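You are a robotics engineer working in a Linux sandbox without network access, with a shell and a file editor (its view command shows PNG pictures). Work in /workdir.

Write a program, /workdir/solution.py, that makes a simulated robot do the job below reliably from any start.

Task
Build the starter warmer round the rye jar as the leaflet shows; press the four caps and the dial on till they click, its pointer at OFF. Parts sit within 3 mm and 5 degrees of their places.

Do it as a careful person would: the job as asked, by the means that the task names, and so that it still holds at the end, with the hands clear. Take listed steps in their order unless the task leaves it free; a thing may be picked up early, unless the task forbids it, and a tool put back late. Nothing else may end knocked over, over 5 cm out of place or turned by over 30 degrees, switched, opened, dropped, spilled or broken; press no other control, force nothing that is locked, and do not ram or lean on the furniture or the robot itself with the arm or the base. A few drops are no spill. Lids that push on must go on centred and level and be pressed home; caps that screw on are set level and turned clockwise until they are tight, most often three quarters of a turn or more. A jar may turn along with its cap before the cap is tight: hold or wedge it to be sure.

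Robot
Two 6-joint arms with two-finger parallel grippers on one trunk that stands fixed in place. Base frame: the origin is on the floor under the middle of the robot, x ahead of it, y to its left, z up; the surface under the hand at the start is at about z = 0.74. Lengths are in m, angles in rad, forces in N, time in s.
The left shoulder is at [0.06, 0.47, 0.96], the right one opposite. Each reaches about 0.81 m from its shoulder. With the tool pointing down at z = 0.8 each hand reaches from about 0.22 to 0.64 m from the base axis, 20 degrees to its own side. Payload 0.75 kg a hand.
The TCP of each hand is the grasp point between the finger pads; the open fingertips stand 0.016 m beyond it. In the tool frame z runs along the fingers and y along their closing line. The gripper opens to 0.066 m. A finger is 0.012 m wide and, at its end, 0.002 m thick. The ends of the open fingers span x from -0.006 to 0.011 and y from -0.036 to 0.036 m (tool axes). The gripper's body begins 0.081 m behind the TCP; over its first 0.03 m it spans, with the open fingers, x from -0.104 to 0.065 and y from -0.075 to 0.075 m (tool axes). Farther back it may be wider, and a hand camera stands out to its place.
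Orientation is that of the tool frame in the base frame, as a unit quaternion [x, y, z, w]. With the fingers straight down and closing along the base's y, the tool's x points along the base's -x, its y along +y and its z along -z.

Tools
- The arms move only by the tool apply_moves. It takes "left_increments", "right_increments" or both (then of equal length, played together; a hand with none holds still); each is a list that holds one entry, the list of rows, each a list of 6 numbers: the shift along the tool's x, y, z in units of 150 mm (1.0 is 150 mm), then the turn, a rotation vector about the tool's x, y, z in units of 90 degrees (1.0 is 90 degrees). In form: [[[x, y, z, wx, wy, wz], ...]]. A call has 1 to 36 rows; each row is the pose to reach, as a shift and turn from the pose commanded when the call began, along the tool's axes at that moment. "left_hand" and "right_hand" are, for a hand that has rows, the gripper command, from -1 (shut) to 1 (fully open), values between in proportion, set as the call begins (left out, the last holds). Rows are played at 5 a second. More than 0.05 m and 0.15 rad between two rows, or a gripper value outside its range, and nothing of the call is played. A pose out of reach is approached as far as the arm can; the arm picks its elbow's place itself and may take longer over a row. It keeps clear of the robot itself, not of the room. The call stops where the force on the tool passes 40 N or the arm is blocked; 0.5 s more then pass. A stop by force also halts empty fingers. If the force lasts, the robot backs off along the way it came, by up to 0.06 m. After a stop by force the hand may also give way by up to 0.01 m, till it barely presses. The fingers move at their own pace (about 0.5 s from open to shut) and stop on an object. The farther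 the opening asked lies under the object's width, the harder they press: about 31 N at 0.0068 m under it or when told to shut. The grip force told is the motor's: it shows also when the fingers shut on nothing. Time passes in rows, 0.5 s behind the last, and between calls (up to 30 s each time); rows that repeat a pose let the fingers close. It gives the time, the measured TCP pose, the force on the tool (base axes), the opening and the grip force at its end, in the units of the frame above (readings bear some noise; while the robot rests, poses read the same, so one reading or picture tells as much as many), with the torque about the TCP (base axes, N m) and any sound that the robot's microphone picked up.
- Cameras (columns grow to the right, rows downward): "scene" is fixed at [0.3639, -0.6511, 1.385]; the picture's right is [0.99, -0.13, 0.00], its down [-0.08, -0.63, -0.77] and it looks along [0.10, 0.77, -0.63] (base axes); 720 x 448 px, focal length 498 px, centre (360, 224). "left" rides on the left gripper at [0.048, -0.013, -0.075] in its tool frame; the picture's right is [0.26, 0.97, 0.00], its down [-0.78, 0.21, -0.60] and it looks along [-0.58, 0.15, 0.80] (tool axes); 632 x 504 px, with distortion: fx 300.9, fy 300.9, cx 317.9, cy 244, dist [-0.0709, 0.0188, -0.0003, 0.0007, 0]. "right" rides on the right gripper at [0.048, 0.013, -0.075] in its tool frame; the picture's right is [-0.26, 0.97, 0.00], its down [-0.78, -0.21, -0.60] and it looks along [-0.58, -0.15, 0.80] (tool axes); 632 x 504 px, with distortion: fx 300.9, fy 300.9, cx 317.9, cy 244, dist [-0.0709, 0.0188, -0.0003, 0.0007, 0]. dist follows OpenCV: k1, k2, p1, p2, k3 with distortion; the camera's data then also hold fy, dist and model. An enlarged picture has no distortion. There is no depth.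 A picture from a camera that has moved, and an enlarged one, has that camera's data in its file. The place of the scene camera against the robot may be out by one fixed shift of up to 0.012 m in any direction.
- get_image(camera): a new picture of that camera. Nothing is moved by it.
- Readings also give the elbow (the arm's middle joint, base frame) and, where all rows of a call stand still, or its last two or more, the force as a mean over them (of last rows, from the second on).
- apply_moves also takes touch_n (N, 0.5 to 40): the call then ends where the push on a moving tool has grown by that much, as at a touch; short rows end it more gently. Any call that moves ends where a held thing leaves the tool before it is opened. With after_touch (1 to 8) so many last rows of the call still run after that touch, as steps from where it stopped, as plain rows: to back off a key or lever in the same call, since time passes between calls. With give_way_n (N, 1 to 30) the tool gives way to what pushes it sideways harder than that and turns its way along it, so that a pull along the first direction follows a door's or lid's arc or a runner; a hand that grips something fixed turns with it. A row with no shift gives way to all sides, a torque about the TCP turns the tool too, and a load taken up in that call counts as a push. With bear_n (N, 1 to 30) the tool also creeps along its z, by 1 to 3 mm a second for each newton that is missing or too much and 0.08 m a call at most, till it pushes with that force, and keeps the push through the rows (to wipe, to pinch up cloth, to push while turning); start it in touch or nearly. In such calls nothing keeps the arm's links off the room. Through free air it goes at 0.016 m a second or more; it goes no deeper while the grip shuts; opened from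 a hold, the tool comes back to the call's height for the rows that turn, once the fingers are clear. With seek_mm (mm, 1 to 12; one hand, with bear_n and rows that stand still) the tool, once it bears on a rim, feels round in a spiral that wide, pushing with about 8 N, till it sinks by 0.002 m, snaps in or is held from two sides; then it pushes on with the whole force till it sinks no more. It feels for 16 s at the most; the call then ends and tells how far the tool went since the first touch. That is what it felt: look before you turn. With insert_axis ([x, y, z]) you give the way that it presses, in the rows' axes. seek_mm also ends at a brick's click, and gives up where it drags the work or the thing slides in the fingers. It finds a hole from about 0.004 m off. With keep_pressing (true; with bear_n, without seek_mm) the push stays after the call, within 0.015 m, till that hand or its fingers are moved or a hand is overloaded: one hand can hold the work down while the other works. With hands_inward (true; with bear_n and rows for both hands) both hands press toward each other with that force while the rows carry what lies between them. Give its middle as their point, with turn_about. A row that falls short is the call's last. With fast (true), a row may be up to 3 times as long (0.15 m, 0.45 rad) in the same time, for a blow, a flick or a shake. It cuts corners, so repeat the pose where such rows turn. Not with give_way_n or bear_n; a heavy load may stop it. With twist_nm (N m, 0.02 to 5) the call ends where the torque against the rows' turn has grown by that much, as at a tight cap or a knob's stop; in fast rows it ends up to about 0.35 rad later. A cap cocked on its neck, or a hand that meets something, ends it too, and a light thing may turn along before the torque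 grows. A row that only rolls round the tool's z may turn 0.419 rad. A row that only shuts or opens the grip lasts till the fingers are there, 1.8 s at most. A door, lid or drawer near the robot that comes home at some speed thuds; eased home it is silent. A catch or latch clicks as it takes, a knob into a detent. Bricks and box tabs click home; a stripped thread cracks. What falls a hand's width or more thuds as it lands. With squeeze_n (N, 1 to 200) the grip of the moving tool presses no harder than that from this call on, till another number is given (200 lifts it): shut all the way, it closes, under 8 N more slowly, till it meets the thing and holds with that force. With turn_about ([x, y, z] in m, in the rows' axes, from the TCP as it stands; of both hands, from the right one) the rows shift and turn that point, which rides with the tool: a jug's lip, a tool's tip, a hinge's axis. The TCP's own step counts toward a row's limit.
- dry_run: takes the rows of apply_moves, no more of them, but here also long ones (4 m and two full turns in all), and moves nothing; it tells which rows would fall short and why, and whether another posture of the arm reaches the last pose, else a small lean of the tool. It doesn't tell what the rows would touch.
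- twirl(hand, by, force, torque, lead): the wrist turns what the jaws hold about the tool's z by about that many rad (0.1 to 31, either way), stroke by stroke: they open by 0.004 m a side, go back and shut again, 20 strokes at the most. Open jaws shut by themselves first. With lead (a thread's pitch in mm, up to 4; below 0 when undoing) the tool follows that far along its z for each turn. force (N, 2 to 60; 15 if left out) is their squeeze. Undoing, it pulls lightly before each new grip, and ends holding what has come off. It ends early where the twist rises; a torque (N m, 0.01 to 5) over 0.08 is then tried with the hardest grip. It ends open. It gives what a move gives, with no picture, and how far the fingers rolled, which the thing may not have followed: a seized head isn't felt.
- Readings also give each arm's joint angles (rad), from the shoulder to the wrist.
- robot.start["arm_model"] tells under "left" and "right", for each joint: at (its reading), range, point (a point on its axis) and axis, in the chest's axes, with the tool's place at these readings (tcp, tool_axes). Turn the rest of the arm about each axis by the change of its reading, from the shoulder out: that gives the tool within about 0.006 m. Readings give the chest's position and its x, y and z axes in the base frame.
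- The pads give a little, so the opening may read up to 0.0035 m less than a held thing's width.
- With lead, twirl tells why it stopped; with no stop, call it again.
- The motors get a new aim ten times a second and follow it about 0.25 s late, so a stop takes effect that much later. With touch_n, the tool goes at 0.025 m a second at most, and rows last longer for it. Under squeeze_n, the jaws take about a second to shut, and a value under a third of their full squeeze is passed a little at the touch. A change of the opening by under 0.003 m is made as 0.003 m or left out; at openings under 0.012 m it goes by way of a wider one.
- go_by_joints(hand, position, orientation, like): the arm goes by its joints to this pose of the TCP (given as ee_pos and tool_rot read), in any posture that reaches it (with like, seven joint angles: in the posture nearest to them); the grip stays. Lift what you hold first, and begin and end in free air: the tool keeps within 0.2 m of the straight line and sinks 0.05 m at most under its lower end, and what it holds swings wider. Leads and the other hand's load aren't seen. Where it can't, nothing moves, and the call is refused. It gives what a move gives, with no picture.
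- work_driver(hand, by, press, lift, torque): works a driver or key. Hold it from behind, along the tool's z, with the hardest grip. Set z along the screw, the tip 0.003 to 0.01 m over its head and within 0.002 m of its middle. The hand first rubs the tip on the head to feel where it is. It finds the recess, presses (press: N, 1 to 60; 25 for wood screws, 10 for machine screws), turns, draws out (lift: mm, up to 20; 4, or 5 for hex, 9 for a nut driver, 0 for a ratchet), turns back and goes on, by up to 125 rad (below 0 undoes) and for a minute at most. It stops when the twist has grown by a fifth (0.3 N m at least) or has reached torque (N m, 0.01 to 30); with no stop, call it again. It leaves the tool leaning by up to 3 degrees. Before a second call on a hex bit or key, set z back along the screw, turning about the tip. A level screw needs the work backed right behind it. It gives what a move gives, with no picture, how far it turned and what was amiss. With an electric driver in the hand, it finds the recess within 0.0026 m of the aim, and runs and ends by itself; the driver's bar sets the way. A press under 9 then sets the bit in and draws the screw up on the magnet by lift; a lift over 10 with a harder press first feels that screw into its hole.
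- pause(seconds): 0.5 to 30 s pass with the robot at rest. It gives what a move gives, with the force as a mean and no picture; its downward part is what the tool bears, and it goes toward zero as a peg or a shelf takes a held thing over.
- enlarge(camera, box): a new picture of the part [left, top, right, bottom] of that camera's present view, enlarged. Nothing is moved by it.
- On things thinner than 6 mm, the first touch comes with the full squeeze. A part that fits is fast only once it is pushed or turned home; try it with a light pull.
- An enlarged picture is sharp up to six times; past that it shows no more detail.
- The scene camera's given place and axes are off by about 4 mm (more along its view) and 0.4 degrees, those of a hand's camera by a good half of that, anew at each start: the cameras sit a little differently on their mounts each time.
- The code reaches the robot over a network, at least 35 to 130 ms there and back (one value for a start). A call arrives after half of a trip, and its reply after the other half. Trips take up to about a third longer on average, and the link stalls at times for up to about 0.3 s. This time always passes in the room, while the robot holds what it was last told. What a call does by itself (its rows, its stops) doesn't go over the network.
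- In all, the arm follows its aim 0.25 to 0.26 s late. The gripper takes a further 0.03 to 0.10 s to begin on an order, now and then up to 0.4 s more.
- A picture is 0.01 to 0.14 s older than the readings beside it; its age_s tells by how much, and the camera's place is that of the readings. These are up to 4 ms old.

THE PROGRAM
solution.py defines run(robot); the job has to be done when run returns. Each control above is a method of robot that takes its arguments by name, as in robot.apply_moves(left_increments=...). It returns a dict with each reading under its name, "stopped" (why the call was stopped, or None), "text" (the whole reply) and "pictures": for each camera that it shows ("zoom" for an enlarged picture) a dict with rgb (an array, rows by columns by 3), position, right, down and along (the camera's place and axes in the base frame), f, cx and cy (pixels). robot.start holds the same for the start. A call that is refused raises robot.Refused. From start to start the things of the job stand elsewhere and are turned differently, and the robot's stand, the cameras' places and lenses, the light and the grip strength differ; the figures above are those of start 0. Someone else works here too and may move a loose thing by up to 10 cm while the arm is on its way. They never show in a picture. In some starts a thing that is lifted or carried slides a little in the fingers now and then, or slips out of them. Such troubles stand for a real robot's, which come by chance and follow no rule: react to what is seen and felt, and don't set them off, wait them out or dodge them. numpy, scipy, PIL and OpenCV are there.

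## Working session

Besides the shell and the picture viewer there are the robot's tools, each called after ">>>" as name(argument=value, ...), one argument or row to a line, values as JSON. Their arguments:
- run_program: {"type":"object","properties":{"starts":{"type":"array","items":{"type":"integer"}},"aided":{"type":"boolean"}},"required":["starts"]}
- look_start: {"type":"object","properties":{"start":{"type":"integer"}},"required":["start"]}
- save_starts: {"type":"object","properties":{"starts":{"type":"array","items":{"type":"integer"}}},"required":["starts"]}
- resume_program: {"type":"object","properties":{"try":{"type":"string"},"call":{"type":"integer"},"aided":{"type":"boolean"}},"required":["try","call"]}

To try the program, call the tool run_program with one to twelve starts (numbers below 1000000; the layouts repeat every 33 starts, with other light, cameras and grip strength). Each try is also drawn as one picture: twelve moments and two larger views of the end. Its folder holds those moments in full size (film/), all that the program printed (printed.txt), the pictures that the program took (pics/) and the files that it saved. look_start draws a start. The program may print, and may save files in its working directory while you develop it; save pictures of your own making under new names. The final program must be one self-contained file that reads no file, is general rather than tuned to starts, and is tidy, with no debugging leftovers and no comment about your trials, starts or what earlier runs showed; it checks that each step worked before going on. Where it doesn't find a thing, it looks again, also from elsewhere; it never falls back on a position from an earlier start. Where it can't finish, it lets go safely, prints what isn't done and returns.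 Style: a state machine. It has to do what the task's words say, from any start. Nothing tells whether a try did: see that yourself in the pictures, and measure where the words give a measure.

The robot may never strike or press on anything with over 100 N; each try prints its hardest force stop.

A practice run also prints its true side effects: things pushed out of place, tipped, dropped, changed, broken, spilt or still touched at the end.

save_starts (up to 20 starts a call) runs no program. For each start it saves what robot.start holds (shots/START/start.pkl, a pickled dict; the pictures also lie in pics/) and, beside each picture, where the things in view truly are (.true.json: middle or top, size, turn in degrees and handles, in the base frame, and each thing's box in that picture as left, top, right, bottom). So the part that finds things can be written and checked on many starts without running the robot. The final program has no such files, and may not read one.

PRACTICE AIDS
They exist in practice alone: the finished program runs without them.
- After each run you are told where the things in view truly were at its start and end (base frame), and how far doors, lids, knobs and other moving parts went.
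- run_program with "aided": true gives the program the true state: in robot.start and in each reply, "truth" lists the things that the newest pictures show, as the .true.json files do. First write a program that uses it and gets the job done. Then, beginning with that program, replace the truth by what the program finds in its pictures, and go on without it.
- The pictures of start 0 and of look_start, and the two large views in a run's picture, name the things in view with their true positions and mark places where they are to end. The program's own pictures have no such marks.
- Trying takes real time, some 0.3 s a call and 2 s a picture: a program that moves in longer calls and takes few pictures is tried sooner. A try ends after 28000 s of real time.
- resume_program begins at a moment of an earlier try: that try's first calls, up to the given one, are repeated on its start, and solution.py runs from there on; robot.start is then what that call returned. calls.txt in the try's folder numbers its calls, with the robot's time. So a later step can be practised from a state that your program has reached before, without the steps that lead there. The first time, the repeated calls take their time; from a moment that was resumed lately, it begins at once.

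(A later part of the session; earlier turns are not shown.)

>>> run_program(
  starts=[20,21,22,23,24,25,26,27,28,29,30,31],
)

```text
start 20: the program ran to its end; ended at 1378 s after 1194 calls; force stops 0; side effects: none; picture: runs/042_start20/film.png
truly, at the start (base frame, m): warmer base middle [0.402, 0.015, 0.762], turned -80.0 degrees; heat plate middle [0.313, 0.22, 0.746], turned -119.0 degrees; rye starter jar middle [0.41, -0.351, 0.778], turned 160.0 degrees; corner post middle [0.408, 0.311, 0.813], turned -89.0 degrees; warmer pane middle [0.428, 0.176, 0.794], turned -84.0 degrees; corner post middle [0.458, 0.312, 0.813], turned -89.0 degrees; warmer pane middle [0.473, 0.181, 0.794], turned -84.0 degrees; corner post middle [0.508, 0.313, 0.813], turned -89.0 degrees; warmer pane middle [0.518, 0.186, 0.794], turned -84.0 degrees; corner post middle [0.558, 0.313, 0.813], turned -89.0 degrees; warmer pane middle [0.563, 0.191, 0.794], turned -84.0 degrees; top frame middle [0.434, -0.185, 0.744], turned -98.0 degrees; warmer lid middle [0.624, -0.178, 0.755], turned -146.0 degrees; post cap middle [0.266, 0.016, 0.746], turned 109.0 degrees; post cap middle [0.321, -0.104, 0.746], turned -8.0 degrees; post cap middle [0.275, -0.179, 0.746], turned -76.0 degrees
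truly, at the end (base frame, m): warmer base middle [0.33, 0.04, 0.762], turned -95.0 degrees; heat plate middle [0.359, 0.037, 0.779], turned -124.0 degrees; rye starter jar middle [0.358, 0.038, 0.823], turned 137.0 degrees; corner post middle [0.313, 0.092, 0.818], turned 175.0 degrees; warmer pane middle [0.354, -0.012, 0.821], turned 175.0 degrees; corner post middle [0.412, 0.083, 0.818], turned -95.0 degrees; warmer pane middle [0.408, 0.034, 0.821], turned -95.0 degrees; corner post middle [0.404, -0.017, 0.818], turned -5.0 degrees; warmer pane middle [0.309, 0.043, 0.821], turned -95.0 degrees; corner post middle [0.304, -0.008, 0.818], turned 175.0 degrees; warmer pane middle [0.363, 0.088, 0.821], turned 174.0 degrees; top frame middle [0.358, 0.038, 0.874], turned -95.0 degrees; warmer lid middle [0.358, 0.038, 0.887], turned -95.0 degrees; post cap middle [0.313, 0.092, 0.884], turned -17.0 degrees; post cap middle [0.412, 0.083, 0.884], turned -78.0 degrees; post cap middle [0.304, -0.008, 0.884], turned -51.0 degrees
@366 Setback: the jar does not sit right.
@1194 The warmer is built.

start 21: the program ran to its end; ended at 1709 s after 1532 calls; force stops 0; side effects: none; picture: runs/042_start21/film.png
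truly, at the start (base frame, m): warmer base middle [0.507, 0.079, 0.762], turned -87.0 degrees; heat plate middle [0.359, 0.359, 0.746], turned 98.0 degrees; rye starter jar middle [0.64, -0.051, 0.778], turned 89.0 degrees; corner post middle [0.537, 0.337, 0.813], turned -89.0 degrees; warmer pane middle [0.504, 0.23, 0.794], turned -90.0 degrees; corner post middle [0.587, 0.338, 0.813], turned -89.0 degrees; warmer pane middle [0.549, 0.23, 0.794], turned -90.0 degrees; corner post middle [0.637, 0.339, 0.813], turned -89.0 degrees; warmer pane middle [0.594, 0.23, 0.794], turned -90.0 degrees; corner post middle [0.687, 0.34, 0.813], turned -89.0 degrees; warmer pane middle [0.639, 0.23, 0.794], turned -90.0 degrees; top frame middle [0.467, -0.22, 0.744], turned 171.0 degrees; warmer lid middle [0.643, -0.232, 0.755], turned -80.0 degrees; post cap middle [0.343, 0.114, 0.746], turned 173.0 degrees; post cap middle [0.483, -0.091, 0.746], turned -121.0 degrees; post cap middle [0.361, -0.087, 0.746], turned 71.0 degrees
truly, at the end (base frame, m): warmer base middle [0.4, 0.06, 0.762], turned 16.0 degrees; heat plate middle [0.393, 0.087, 0.779], turned 70.0 degrees; rye starter jar middle [0.392, 0.088, 0.823], turned 179.0 degrees; corner post middle [0.358, 0.026, 0.818], turned -165.0 degrees; warmer pane middle [0.406, 0.039, 0.821], turned -165.0 degrees; corner post middle [0.427, 0.149, 0.818], turned -164.0 degrees; warmer pane middle [0.344, 0.074, 0.821], turned -74.0 degrees; corner post middle [0.331, 0.122, 0.818], turned -165.0 degrees; warmer pane middle [0.38, 0.136, 0.821], turned -165.0 degrees; top frame middle [0.393, 0.088, 0.873], turned 16.0 degrees; warmer lid middle [0.392, 0.088, 0.886], turned -74.0 degrees; post cap middle [0.454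, 0.052, 0.884], turned -67.0 degrees; post cap middle [0.358, 0.026, 0.884], turned -107.0 degrees; post cap middle [0.427, 0.149, 0.884], turned 147.0 degrees; post cap middle [0.331, 0.122, 0.884], turned -150.0 degrees; starter tin middle [0.412, -0.38, 0.749], turned -90.0 degrees
@163 Setback: the cap is not where it was.
@1113 Setback: the right arm was stopped: stopped in row 1 (right hand): the held thing left the tool; the commanded pose is now the mea
@1144 Setback: the base is not where it was.
@1532 The warmer is built.

start 22: the program ran to its end; ended at 1500 s after 1282 calls; force stops 0; side effects: none; picture: runs/042_start22/film.png
truly, at the start (base frame, m): warmer base middle [0.446, 0.103, 0.762], turned -74.0 degrees; heat plate middle [0.346, 0.336, 0.746], turned -22.0 degrees; rye starter jar middle [0.614, 0.065, 0.778], turned -162.0 degrees; corner post middle [0.469, 0.415, 0.813], turned -98.0 degrees; warmer pane middle [0.431, 0.29, 0.794], turned -92.0 degrees; corner post middle [0.518, 0.407, 0.813], turned -98.0 degrees; warmer pane middle [0.476, 0.288, 0.794], turned -92.0 degrees; corner post middle [0.568, 0.4, 0.813], turned -98.0 degrees; warmer pane middle [0.521, 0.286, 0.794], turned -92.0 degrees; corner post middle [0.617, 0.393, 0.813], turned -98.0 degrees; warmer pane middle [0.566, 0.285, 0.794], turned -92.0 degrees; top frame middle [0.383, -0.072, 0.744], turned -93.0 degrees; warmer lid middle [0.643, -0.143, 0.755], turned 105.0 degrees; post cap middle [0.304, 0.089, 0.746], turned -176.0 degrees; post cap middle [0.284, -0.006, 0.746], turned 158.0 degrees; post cap middle [0.419, -0.245, 0.746], turned 129.0 degrees
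truly, at the end (base frame, m): warmer base middle [0.347, 0.016, 0.762], turned -12.0 degrees; heat plate middle [0.353, 0.044, 0.779], turned -49.0 degrees; rye starter jar middle [0.353, 0.045, 0.823], turned -144.0 degrees; warmer pane middle [0.402, 0.034, 0.821], turned 78.0 degrees; corner post middle [0.294, 0.005, 0.818], turned 168.0 degrees; warmer pane middle [0.342, -0.005, 0.821], turned 168.0 degrees; corner post middle [0.412, 0.083, 0.818], turned -102.0 degrees; corner post middle [0.391, -0.015, 0.818], turned -102.0 degrees; top frame middle [0.353, 0.044, 0.873], turned 168.0 degrees; warmer lid middle [0.354, 0.044, 0.886], turned 168.0 degrees; post cap middle [0.412, 0.083, 0.884], turned 155.0 degrees; post cap middle [0.294, 0.005, 0.884], turned -139.0 degrees; post cap middle [0.391, -0.016, 0.884], turned -179.0 degrees; post cap middle [0.315, 0.103, 0.884], turned 1.0 degrees; heat dial middle [0.368, -0.054, 0.781], turned -13.0 degrees; green mailer left front ear middle [0.32, -0.496, 0.741], turned to -0.0 degrees (shut 90.0, open 0.0)
truly, parts that move: green mailer left front ear turns from 90 (shut) to 0 (open) degrees: -0 at the start, -0 to -0 on the way, -0 at the end
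@1282 The warmer is built.

start 23: the program ran to its end; ended at 1560 s after 1254 calls; force stops 0; side effects: none; picture: runs/042_start23/film.png
truly, at the start (base frame, m): warmer base middle [0.488, 0.083, 0.762], turned -93.0 degrees; heat plate middle [0.333, 0.348, 0.746], turned 94.0 degrees; rye starter jar middle [0.633, -0.026, 0.778], turned 95.0 degrees; corner post middle [0.457, 0.345, 0.813], turned -94.0 degrees; warmer pane middle [0.454, 0.23, 0.794], turned -90.0 degrees; corner post middle [0.507, 0.341, 0.813], turned -94.0 degrees; warmer pane middle [0.499, 0.23, 0.794], turned -90.0 degrees; corner post middle [0.557, 0.337, 0.813], turned -94.0 degrees; warmer pane middle [0.544, 0.23, 0.794], turned -90.0 degrees; corner post middle [0.607, 0.334, 0.813], turned -94.0 degrees; warmer pane middle [0.589, 0.23, 0.794], turned -90.0 degrees; top frame middle [0.399, -0.15, 0.744], turned -82.0 degrees; warmer lid middle [0.571, -0.141, 0.755], turned -97.0 degrees; post cap middle [0.322, 0.003, 0.746], turned -84.0 degrees; post cap middle [0.281, -0.075, 0.746], turned 85.0 degrees; post cap middle [0.321, -0.281, 0.746], turned 171.0 degrees
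truly, at the end (base frame, m): warmer base middle [0.338, 0.037, 0.762], turned -6.0 degrees; heat plate middle [0.341, 0.065, 0.779], turned 74.0 degrees; rye starter jar middle [0.341, 0.065, 0.823], turned 149.0 degrees; corner post middle [0.396, 0.11, 0.818], turned -96.0 degrees; warmer pane middle [0.336, 0.015, 0.821], turned -6.0 degrees; corner post middle [0.286, 0.02, 0.818], turned 174.0 degrees; warmer pane middle [0.391, 0.061, 0.821], turned -96.0 degrees; corner post middle [0.386, 0.011, 0.818], turned 175.0 degrees; warmer pane middle [0.291, 0.071, 0.821], turned -96.0 degrees; corner post middle [0.296, 0.12, 0.818], turned 174.0 degrees; warmer pane middle [0.346, 0.115, 0.821], turned 175.0 degrees; top frame middle [0.341, 0.065, 0.873], turned -6.0 degrees; warmer lid middle [0.342, 0.066, 0.886], turned -95.0 degrees; post cap middle [0.386, 0.011, 0.884], turned 150.0 degrees; post cap middle [0.296, 0.12, 0.884], turned 53.0 degrees; post cap middle [0.396, 0.11, 0.884], turned 103.0 degrees
@68 Setback: the dial is not where it was.
@1122 Setback: the cap is in the way of the fingers.
@1133 Setback: the cap cannot be brought to its place.
@1141 Setback: the cap cannot be brought to its place.
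@1149 Setback: the cap cannot be brought to its place.
@1254 The warmer is built.

start 24: the program ran to its end; ended at 1382 s after 1294 calls; force stops 0; side effects: none; picture: runs/042_start24/film.png
truly, at the start (base frame, m): warmer base middle [0.473, 0.075, 0.762], turned -90.0 degrees; heat plate middle [0.395, 0.261, 0.746], turned -52.0 degrees; rye starter jar middle [0.639, 0.086, 0.778], turned 140.0 degrees; corner post middle [0.405, 0.351, 0.813], turned -89.0 degrees; warmer pane middle [0.499, 0.232, 0.794], turned -88.0 degrees; corner post middle [0.455, 0.351, 0.813], turned -89.0 degrees; warmer pane middle [0.544, 0.234, 0.794], turned -88.0 degrees; corner post middle [0.505, 0.352, 0.813], turned -89.0 degrees; warmer pane middle [0.589, 0.236, 0.794], turned -88.0 degrees; corner post middle [0.555, 0.353, 0.813], turned -89.0 degrees; warmer pane middle [0.634, 0.238, 0.794], turned -88.0 degrees; top frame middle [0.481, -0.101, 0.744], turned -84.0 degrees; warmer lid middle [0.432, -0.254, 0.755], turned 91.0 degrees; post cap middle [0.385, -0.023, 0.746], turned -22.0 degrees; post cap middle [0.334, -0.097, 0.746], turned 40.0 degrees; post cap middle [0.329, -0.137, 0.746], turned 10.0 degrees
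truly, at the end (base frame, m): warmer base middle [0.339, 0.031, 0.762], turned 8.0 degrees; rye starter jar middle [0.335, 0.059, 0.823], turned 165.0 degrees; corner post middle [0.278, 0.102, 0.818], turned -172.0 degrees; warmer pane middle [0.342, 0.01, 0.821], turned -172.0 degrees; corner post middle [0.377, 0.116, 0.818], turned -172.0 degrees; warmer pane middle [0.385, 0.067, 0.821], turned -82.0 degrees; corner post middle [0.292, 0.003, 0.818], turned -172.0 degrees; warmer pane middle [0.285, 0.052, 0.821], turned -82.0 degrees; corner post middle [0.392, 0.017, 0.818], turned -172.0 degrees; warmer pane middle [0.328, 0.109, 0.821], turned -172.0 degrees; top frame middle [0.335, 0.059, 0.873], turned -82.0 degrees; warmer lid middle [0.335, 0.06, 0.886], turned -172.0 degrees; post cap middle [0.292, 0.003, 0.884], turned -13.0 degrees; post cap middle [0.278, 0.102, 0.884], turned 2.0 degrees; post cap middle [0.392, 0.017, 0.884], turned 78.0 degrees; post cap middle [0.377, 0.116, 0.884], turned 27.0 degrees
@1294 The warmer is built.

start 25: the program ran to its end; ended at 638 s after 481 calls; force stops 0; side effects: none; picture: runs/042_start25/film.png
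truly, at the start (base frame, m): warmer base middle [0.453, 0.069, 0.762], turned -91.0 degrees; heat plate middle [0.355, 0.235, 0.746], turned 158.0 degrees; rye starter jar middle [0.644, 0.017, 0.778], turned -13.0 degrees; corner post middle [0.439, 0.321, 0.813], turned -79.0 degrees; warmer pane middle [0.48, 0.215, 0.794], turned -92.0 degrees; corner post middle [0.488, 0.331, 0.813], turned -79.0 degrees; warmer pane middle [0.525, 0.214, 0.794], turned -92.0 degrees; corner post middle [0.538, 0.34, 0.813], turned -79.0 degrees; warmer pane middle [0.57, 0.212, 0.794], turned -92.0 degrees; corner post middle [0.587, 0.35, 0.813], turned -79.0 degrees; warmer pane middle [0.615, 0.211, 0.794], turned -92.0 degrees; top frame middle [0.425, -0.098, 0.744], turned -73.0 degrees; warmer lid middle [0.47, -0.248, 0.755], turned -85.0 degrees; post cap middle [0.289, 0.0, 0.746], turned 97.0 degrees; post cap middle [0.301, -0.051, 0.746], turned 44.0 degrees; post cap middle [0.309, -0.094, 0.746], turned -60.0 degrees
truly, at the end (base frame, m): warmer base middle [0.335, 0.072, 0.762], turned -177.0 degrees; heat plate middle [0.337, 0.043, 0.779], turned 115.0 degrees; rye starter jar middle [0.644, 0.017, 0.778], turned -13.0 degrees; corner post middle [0.439, 0.321, 0.813], turned -79.0 degrees; warmer pane middle [0.451, 0.225, 0.794], turned -82.0 degrees; corner post middle [0.488, 0.331, 0.813], turned -79.0 degrees; warmer pane middle [0.496, 0.229, 0.794], turned -83.0 degrees; corner post middle [0.538, 0.34, 0.813], turned -79.0 degrees; warmer pane middle [0.541, 0.235, 0.794], turned -83.0 degrees; corner post middle [0.587, 0.35, 0.813], turned -79.0 degrees; warmer pane middle [0.586, 0.24, 0.794], turned -83.0 degrees; top frame middle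 [0.336, -0.249, 0.744], turned -13.0 degrees; warmer lid middle [0.462, -0.32, 0.755], turned -81.0 degrees; post cap middle [0.437, -0.154, 0.746], turned 143.0 degrees; post cap middle [0.497, -0.149, 0.746], turned 14.0 degrees; post cap middle [0.309, -0.094, 0.746], turned -60.0 degrees
@443 Setback: the jar cannot be brought to its place.
@451 Setback: the jar cannot be brought to its place.
@457 Setback: the jar cannot be brought to its place.
@463 Setback: the jar cannot be brought to its place.
@469 Setback: the jar cannot be brought to its place.
@475 Setback: the jar cannot be brought to its place.
@481 Setback: the jar cannot be brought to its place.

start 26: the program ran to its end; ended at 1388 s after 1274 calls; force stops 0; side effects: none; picture: runs/042_start26/film.png
truly, at the start (base frame, m): warmer base middle [0.474, 0.092, 0.762], turned -84.0 degrees; heat plate middle [0.323, 0.317, 0.746], turned -173.0 degrees; rye starter jar middle [0.647, 0.087, 0.778], turned 143.0 degrees; corner post middle [0.476, 0.398, 0.813], turned -91.0 degrees; warmer pane middle [0.46, 0.291, 0.794], turned -99.0 degrees; corner post middle [0.526, 0.398, 0.813], turned -91.0 degrees; warmer pane middle [0.505, 0.284, 0.794], turned -99.0 degrees; corner post middle [0.576, 0.397, 0.813], turned -91.0 degrees; warmer pane middle [0.549, 0.277, 0.794], turned -99.0 degrees; corner post middle [0.626, 0.397, 0.813], turned -91.0 degrees; warmer pane middle [0.593, 0.269, 0.794], turned -99.0 degrees; top frame middle [0.464, -0.131, 0.744], turned -50.0 degrees; warmer lid middle [0.659, -0.178, 0.755], turned -61.0 degrees; post cap middle [0.271, 0.011, 0.746], turned 12.0 degrees; post cap middle [0.326, 0.012, 0.746], turned -102.0 degrees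; post cap middle [0.317, -0.04, 0.746], turned -58.0 degrees
truly, at the end (base frame, m): warmer base middle [0.337, 0.035, 0.762], turned -3.0 degrees; rye starter jar middle [0.339, 0.062, 0.823], turned 81.0 degrees; corner post middle [0.39, 0.111, 0.818], turned -93.0 degrees; warmer pane middle [0.335, 0.014, 0.821], turned 177.0 degrees; corner post middle [0.286, 0.016, 0.818], turned 178.0 degrees; warmer pane middle [0.388, 0.062, 0.821], turned -92.0 degrees; corner post middle [0.386, 0.011, 0.818], turned 177.0 degrees; warmer pane middle [0.288, 0.066, 0.821], turned -92.0 degrees; corner post middle [0.29, 0.116, 0.818], turned 177.0 degrees; warmer pane middle [0.34, 0.114, 0.821], turned -2.0 degrees; top frame middle [0.338, 0.064, 0.873], turned -93.0 degrees; warmer lid middle [0.338, 0.064, 0.886], turned -3.0 degrees; post cap middle [0.39, 0.112, 0.884], turned 83.0 degrees; post cap middle [0.286, 0.016, 0.884], turned -103.0 degrees; post cap middle [0.29, 0.116, 0.884], turned 12.0 degrees; post cap middle [0.386, 0.011, 0.884], turned -139.0 degrees
@1143 Setback: the cap is not where it was.
@1274 The warmer is built.

start 27: the program ran to its end; ended at 1563 s after 1454 calls; force stops 0; side effects: none; picture: runs/042_start27/film.png
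truly, at the start (base frame, m): warmer base middle [0.463, 0.035, 0.762], turned -92.0 degrees; heat plate middle [0.293, 0.202, 0.746], turned -48.0 degrees; rye starter jar middle [0.512, -0.101, 0.778], turned 17.0 degrees; corner post middle [0.285, 0.286, 0.813], turned -83.0 degrees; warmer pane middle [0.397, 0.182, 0.794], turned -89.0 degrees; corner post middle [0.335, 0.293, 0.813], turned -83.0 degrees; warmer pane middle [0.442, 0.183, 0.794], turned -89.0 degrees; corner post middle [0.385, 0.299, 0.813], turned -83.0 degrees; warmer pane middle [0.487, 0.185, 0.794], turned -89.0 degrees; corner post middle [0.434, 0.305, 0.813], turned -83.0 degrees; warmer pane middle [0.532, 0.186, 0.794], turned -89.0 degrees; top frame middle [0.455, -0.235, 0.744], turned -113.0 degrees; warmer lid middle [0.7, -0.204, 0.755], turned 32.0 degrees; post cap middle [0.317, -0.02, 0.746], turned 25.0 degrees; post cap middle [0.256, -0.128, 0.746], turned -77.0 degrees; post cap middle [0.299, -0.217, 0.746], turned -124.0 degrees
truly, at the end (base frame, m): warmer base middle [0.325, 0.005, 0.762], turned -13.0 degrees; heat plate middle [0.331, 0.032, 0.779], turned -31.0 degrees; rye starter jar middle [0.331, 0.032, 0.823], turned 35.0 degrees; corner post middle [0.271, -0.005, 0.818], turned -13.0 degrees; warmer pane middle [0.32, -0.016, 0.821], turned 167.0 degrees; corner post middle [0.293, 0.092, 0.818], turned 167.0 degrees; warmer pane middle [0.38, 0.022, 0.821], turned 77.0 degrees; corner post middle [0.391, 0.071, 0.818], turned -103.0 degrees; warmer pane middle [0.342, 0.081, 0.821], turned -13.0 degrees; corner post middle [0.369, -0.027, 0.818], turned 77.0 degrees; warmer pane middle [0.282, 0.044, 0.821], turned -103.0 degrees; top frame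 middle [0.331, 0.033, 0.873], turned -103.0 degrees; warmer lid middle [0.332, 0.034, 0.886], turned -13.0 degrees; post cap middle [0.391, 0.071, 0.884], turned -52.0 degrees; post cap middle [0.293, 0.092, 0.884], turned -173.0 degrees; post cap middle [0.271, -0.005, 0.884], turned -106.0 degrees
@895 Setback: the right arm was stopped: stopped in row 5 (right hand): the held thing left the tool; the commanded pose is now the mea
@1041    [1041 1120.1s] heard: thud
@1043 Setback: the cap is not in its place.
@1128 Setback: the cap is not where it was.
@1454 The warmer is built.

start 28: the program ran to its end; ended at 1373 s after 1200 calls; force stops 0; side effects: none; picture: runs/042_start28/film.png
truly, at the start (base frame, m): warmer base middle [0.484, 0.073, 0.762], turned -92.0 degrees; heat plate middle [0.318, 0.077, 0.746], turned -36.0 degrees; rye starter jar middle [0.53, -0.278, 0.778], turned 126.0 degrees; corner post middle [0.451, 0.357, 0.813], turned -98.0 degrees; warmer pane middle [0.369, 0.23, 0.794], turned -96.0 degrees; corner post middle [0.5, 0.35, 0.813], turned -98.0 degrees; warmer pane middle [0.413, 0.225, 0.794], turned -96.0 degrees; corner post middle [0.55, 0.343, 0.813], turned -98.0 degrees; warmer pane middle [0.458, 0.221, 0.794], turned -96.0 degrees; corner post middle [0.599, 0.335, 0.813], turned -98.0 degrees; warmer pane middle [0.503, 0.217, 0.794], turned -96.0 degrees; top frame middle [0.553, -0.136, 0.744], turned 126.0 degrees; warmer lid middle [0.391, -0.251, 0.755], turned -168.0 degrees; post cap middle [0.412, -0.052, 0.746], turned 29.0 degrees; post cap middle [0.337, -0.029, 0.746], turned 13.0 degrees; post cap middle [0.292, -0.066, 0.746], turned 105.0 degrees
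truly, at the end (base frame, m): warmer base middle [0.347, 0.053, 0.762], turned -8.0 degrees; rye starter jar middle [0.351, 0.082, 0.823], turned -169.0 degrees; corner post middle [0.295, 0.039, 0.818], turned 172.0 degrees; warmer pane middle [0.401, 0.075, 0.821], turned -98.0 degrees; corner post middle [0.408, 0.124, 0.818], turned -98.0 degrees; warmer pane middle [0.344, 0.032, 0.821], turned -8.0 degrees; corner post middle [0.394, 0.025, 0.818], turned -98.0 degrees; warmer pane middle [0.359, 0.131, 0.821], turned -8.0 degrees; corner post middle [0.309, 0.139, 0.818], turned 172.0 degrees; warmer pane middle [0.302, 0.089, 0.821], turned -98.0 degrees; top frame middle [0.352, 0.082, 0.874], turned 172.0 degrees; warmer lid middle [0.352, 0.082, 0.887], turned -9.0 degrees; post cap middle [0.394, 0.024, 0.884], turned 97.0 degrees; post cap middle [0.309, 0.139, 0.884], turned 34.0 degrees; post cap middle [0.408, 0.124, 0.884], turned 156.0 degrees; starter tin middle [0.362, -0.38, 0.749], turned -90.0 degrees
@67 Setback: the heat plate is not where it was.
@1200 The warmer is built.

start 29: the program ran to its end; ended at 1974 s after 1698 calls; force stops 0; side effects: none; picture: runs/042_start29/film.png
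truly, at the start (base frame, m): warmer base middle [0.524, 0.078, 0.762], turned -89.0 degrees; heat plate middle [0.379, 0.215, 0.746], turned -138.0 degrees; rye starter jar middle [0.672, -0.064, 0.778], turned 62.0 degrees; corner post middle [0.493, 0.343, 0.813], turned -96.0 degrees; warmer pane middle [0.549, 0.221, 0.794], turned -88.0 degrees; corner post middle [0.543, 0.338, 0.813], turned -96.0 degrees; warmer pane middle [0.594, 0.222, 0.794], turned -88.0 degrees; corner post middle [0.593, 0.332, 0.813], turned -96.0 degrees; warmer pane middle [0.639, 0.223, 0.794], turned -88.0 degrees; corner post middle [0.643, 0.327, 0.813], turned -96.0 degrees; warmer pane middle [0.684, 0.225, 0.794], turned -88.0 degrees; top frame middle [0.493, -0.099, 0.744], turned -57.0 degrees; warmer lid middle [0.543, -0.286, 0.755], turned -45.0 degrees; post cap middle [0.336, -0.024, 0.746], turned 97.0 degrees; post cap middle [0.354, -0.082, 0.746], turned 152.0 degrees; post cap middle [0.407, -0.249, 0.746], turned 29.0 degrees
truly, at the end (base frame, m): warmer base middle [0.384, 0.09, 0.762], turned 178.0 degrees; rye starter jar middle [0.383, 0.062, 0.823], turned 158.0 degrees; corner post middle [0.435, 0.11, 0.818], turned -92.0 degrees; warmer pane middle [0.382, 0.011, 0.821], turned 178.0 degrees; corner post middle [0.332, 0.013, 0.818], turned 178.0 degrees; warmer pane middle [0.433, 0.06, 0.821], turned -92.0 degrees; corner post middle [0.432, 0.009, 0.818], turned 178.0 degrees; warmer pane middle [0.333, 0.063, 0.821], turned 88.0 degrees; corner post middle [0.335, 0.113, 0.818], turned 178.0 degrees; warmer pane middle [0.385, 0.111, 0.821], turned -2.0 degrees; top frame middle [0.383, 0.061, 0.874], turned -2.0 degrees; warmer lid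 middle [0.384, 0.061, 0.887], turned -92.0 degrees; post cap middle [0.435, 0.11, 0.884], turned -92.0 degrees; post cap middle [0.432, 0.009, 0.884], turned -21.0 degrees; post cap middle [0.335, 0.113, 0.884], turned 43.0 degrees; starter tin middle [0.412, -0.38, 0.749], turned -90.0 degrees
@448 Setback: the left arm was stopped: stopped in row 1 (left hand): the held thing left the tool; the commanded pose is now the measu
@524 Setback: the right arm cannot reach [ 0.673 -0.057  0.82 ].
@585 Setback: the jar is in the way of the fingers.
@1183 Setback: the base is not where it was.
@1698 The warmer is built.

start 30: the program ran to its end; ended at 1627 s after 1493 calls; force stops 0; side effects: none; picture: runs/042_start30/film.png
truly, at the start (base frame, m): warmer base middle [0.523, 0.075, 0.762], turned -90.0 degrees; heat plate middle [0.343, -0.035, 0.746], turned -133.0 degrees; rye starter jar middle [0.644, -0.064, 0.778], turned -111.0 degrees; corner post middle [0.503, 0.362, 0.813], turned -90.0 degrees; warmer pane middle [0.429, 0.228, 0.794], turned -85.0 degrees; corner post middle [0.553, 0.361, 0.813], turned -90.0 degrees; warmer pane middle [0.474, 0.232, 0.794], turned -85.0 degrees; corner post middle [0.603, 0.361, 0.813], turned -90.0 degrees; warmer pane middle [0.519, 0.236, 0.794], turned -85.0 degrees; corner post middle [0.653, 0.361, 0.813], turned -90.0 degrees; warmer pane middle [0.564, 0.24, 0.794], turned -85.0 degrees; top frame middle [0.504, -0.173, 0.744], turned 92.0 degrees; warmer lid middle [0.662, -0.227, 0.755], turned 16.0 degrees; post cap middle [0.547, -0.039, 0.746], turned -26.0 degrees; post cap middle [0.46, -0.051, 0.746], turned 109.0 degrees; post cap middle [0.397, -0.16, 0.746], turned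 -96.0 degrees
truly, at the end (base frame, m): warmer base middle [0.38, 0.053, 0.762], turned 1.0 degrees; rye starter jar middle [0.38, 0.082, 0.823], turned -51.0 degrees; corner post middle [0.429, 0.132, 0.818], turned -180.0 degrees; warmer pane middle [0.379, 0.032, 0.821], turned -180.0 degrees; corner post middle [0.33, 0.031, 0.818], turned -180.0 degrees; warmer pane middle [0.429, 0.082, 0.821], turned 91.0 degrees; corner post middle [0.43, 0.032, 0.818], turned -179.0 degrees; warmer pane middle [0.329, 0.082, 0.821], turned -89.0 degrees; warmer pane middle [0.379, 0.132, 0.821], turned 1.0 degrees; top frame middle [0.379, 0.082, 0.873], turned 90.0 degrees; warmer lid middle [0.38, 0.083, 0.886], turned 90.0 degrees; post cap middle [0.429, 0.132, 0.884], turned -103.0 degrees; post cap middle [0.329, 0.131, 0.884], turned 122.0 degrees; post cap middle [0.43, 0.032, 0.884], turned -142.0 degrees; post cap middle [0.33, 0.031, 0.884], turned -164.0 degrees; heat dial middle [0.415, -0.011, 0.781], turned -1.0 degrees
@474 Setback: the right arm was stopped: stopped in row 5 (right hand): the held thing left the tool; the commanded pose is now the mea
@1493 The warmer is built.

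start 31: the program ran to its end; ended at 810 s after 584 calls; force stops 0; side effects: none; picture: runs/042_start31/film.png
truly, at the start (base frame, m): warmer base middle [0.611, 0.053, 0.762], turned 3.0 degrees; heat plate middle [0.327, 0.236, 0.746], turned 145.0 degrees; rye starter jar middle [0.49, -0.303, 0.778], turned -61.0 degrees; corner post middle [0.507, 0.346, 0.813], turned -90.0 degrees; warmer pane middle [0.499, 0.227, 0.794], turned -84.0 degrees; corner post middle [0.557, 0.346, 0.813], turned -90.0 degrees; warmer pane middle [0.544, 0.232, 0.794], turned -84.0 degrees; corner post middle [0.607, 0.346, 0.813], turned -90.0 degrees; warmer pane middle [0.588, 0.236, 0.794], turned -84.0 degrees; corner post middle [0.657, 0.347, 0.813], turned -90.0 degrees; warmer pane middle [0.633, 0.241, 0.794], turned -84.0 degrees; top frame middle [0.445, -0.038, 0.744], turned -179.0 degrees; warmer lid middle [0.653, -0.193, 0.755], turned -92.0 degrees; post cap middle [0.291, 0.027, 0.746], turned -133.0 degrees; post cap middle [0.342, -0.018, 0.746], turned -80.0 degrees; post cap middle [0.324, -0.064, 0.746], turned -153.0 degrees
truly, at the end (base frame, m): warmer base middle [0.348, 0.0, 0.762], turned -7.0 degrees; heat plate middle [0.327, 0.236, 0.746], turned 145.0 degrees; rye starter jar middle [0.49, -0.303, 0.778], turned -61.0 degrees; corner post middle [0.507, 0.346, 0.813], turned -90.0 degrees; warmer pane middle [0.467, 0.216, 0.794], turned -77.0 degrees; corner post middle [0.557, 0.346, 0.813], turned -90.0 degrees; warmer pane middle [0.512, 0.226, 0.794], turned -77.0 degrees; corner post middle [0.607, 0.346, 0.813], turned -90.0 degrees; warmer pane middle [0.556, 0.236, 0.794], turned -77.0 degrees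; corner post middle [0.657, 0.347, 0.813], turned -90.0 degrees; warmer pane middle [0.6, 0.246, 0.794], turned -77.0 degrees; top frame middle [0.38, -0.228, 0.744], turned 136.0 degrees; warmer lid middle [0.653, -0.193, 0.755], turned -92.0 degrees; post cap middle [0.47, -0.153, 0.746], turned -103.0 degrees; post cap middle [0.434, -0.36, 0.746], turned -110.0 degrees; post cap middle [0.294, -0.16, 0.746], turned 176.0 degrees
@140 Setback: the dial is not where it was.
@451 Setback: the dial is not in its place.
@480 Setback: the dial is nowhere to be seen.
@506 Setback: the dial is nowhere to be seen.
@532 Setback: the dial is nowhere to be seen.
@558 Setback: the dial is nowhere to be seen.
@584 Setback: the dial is nowhere to be seen.
```

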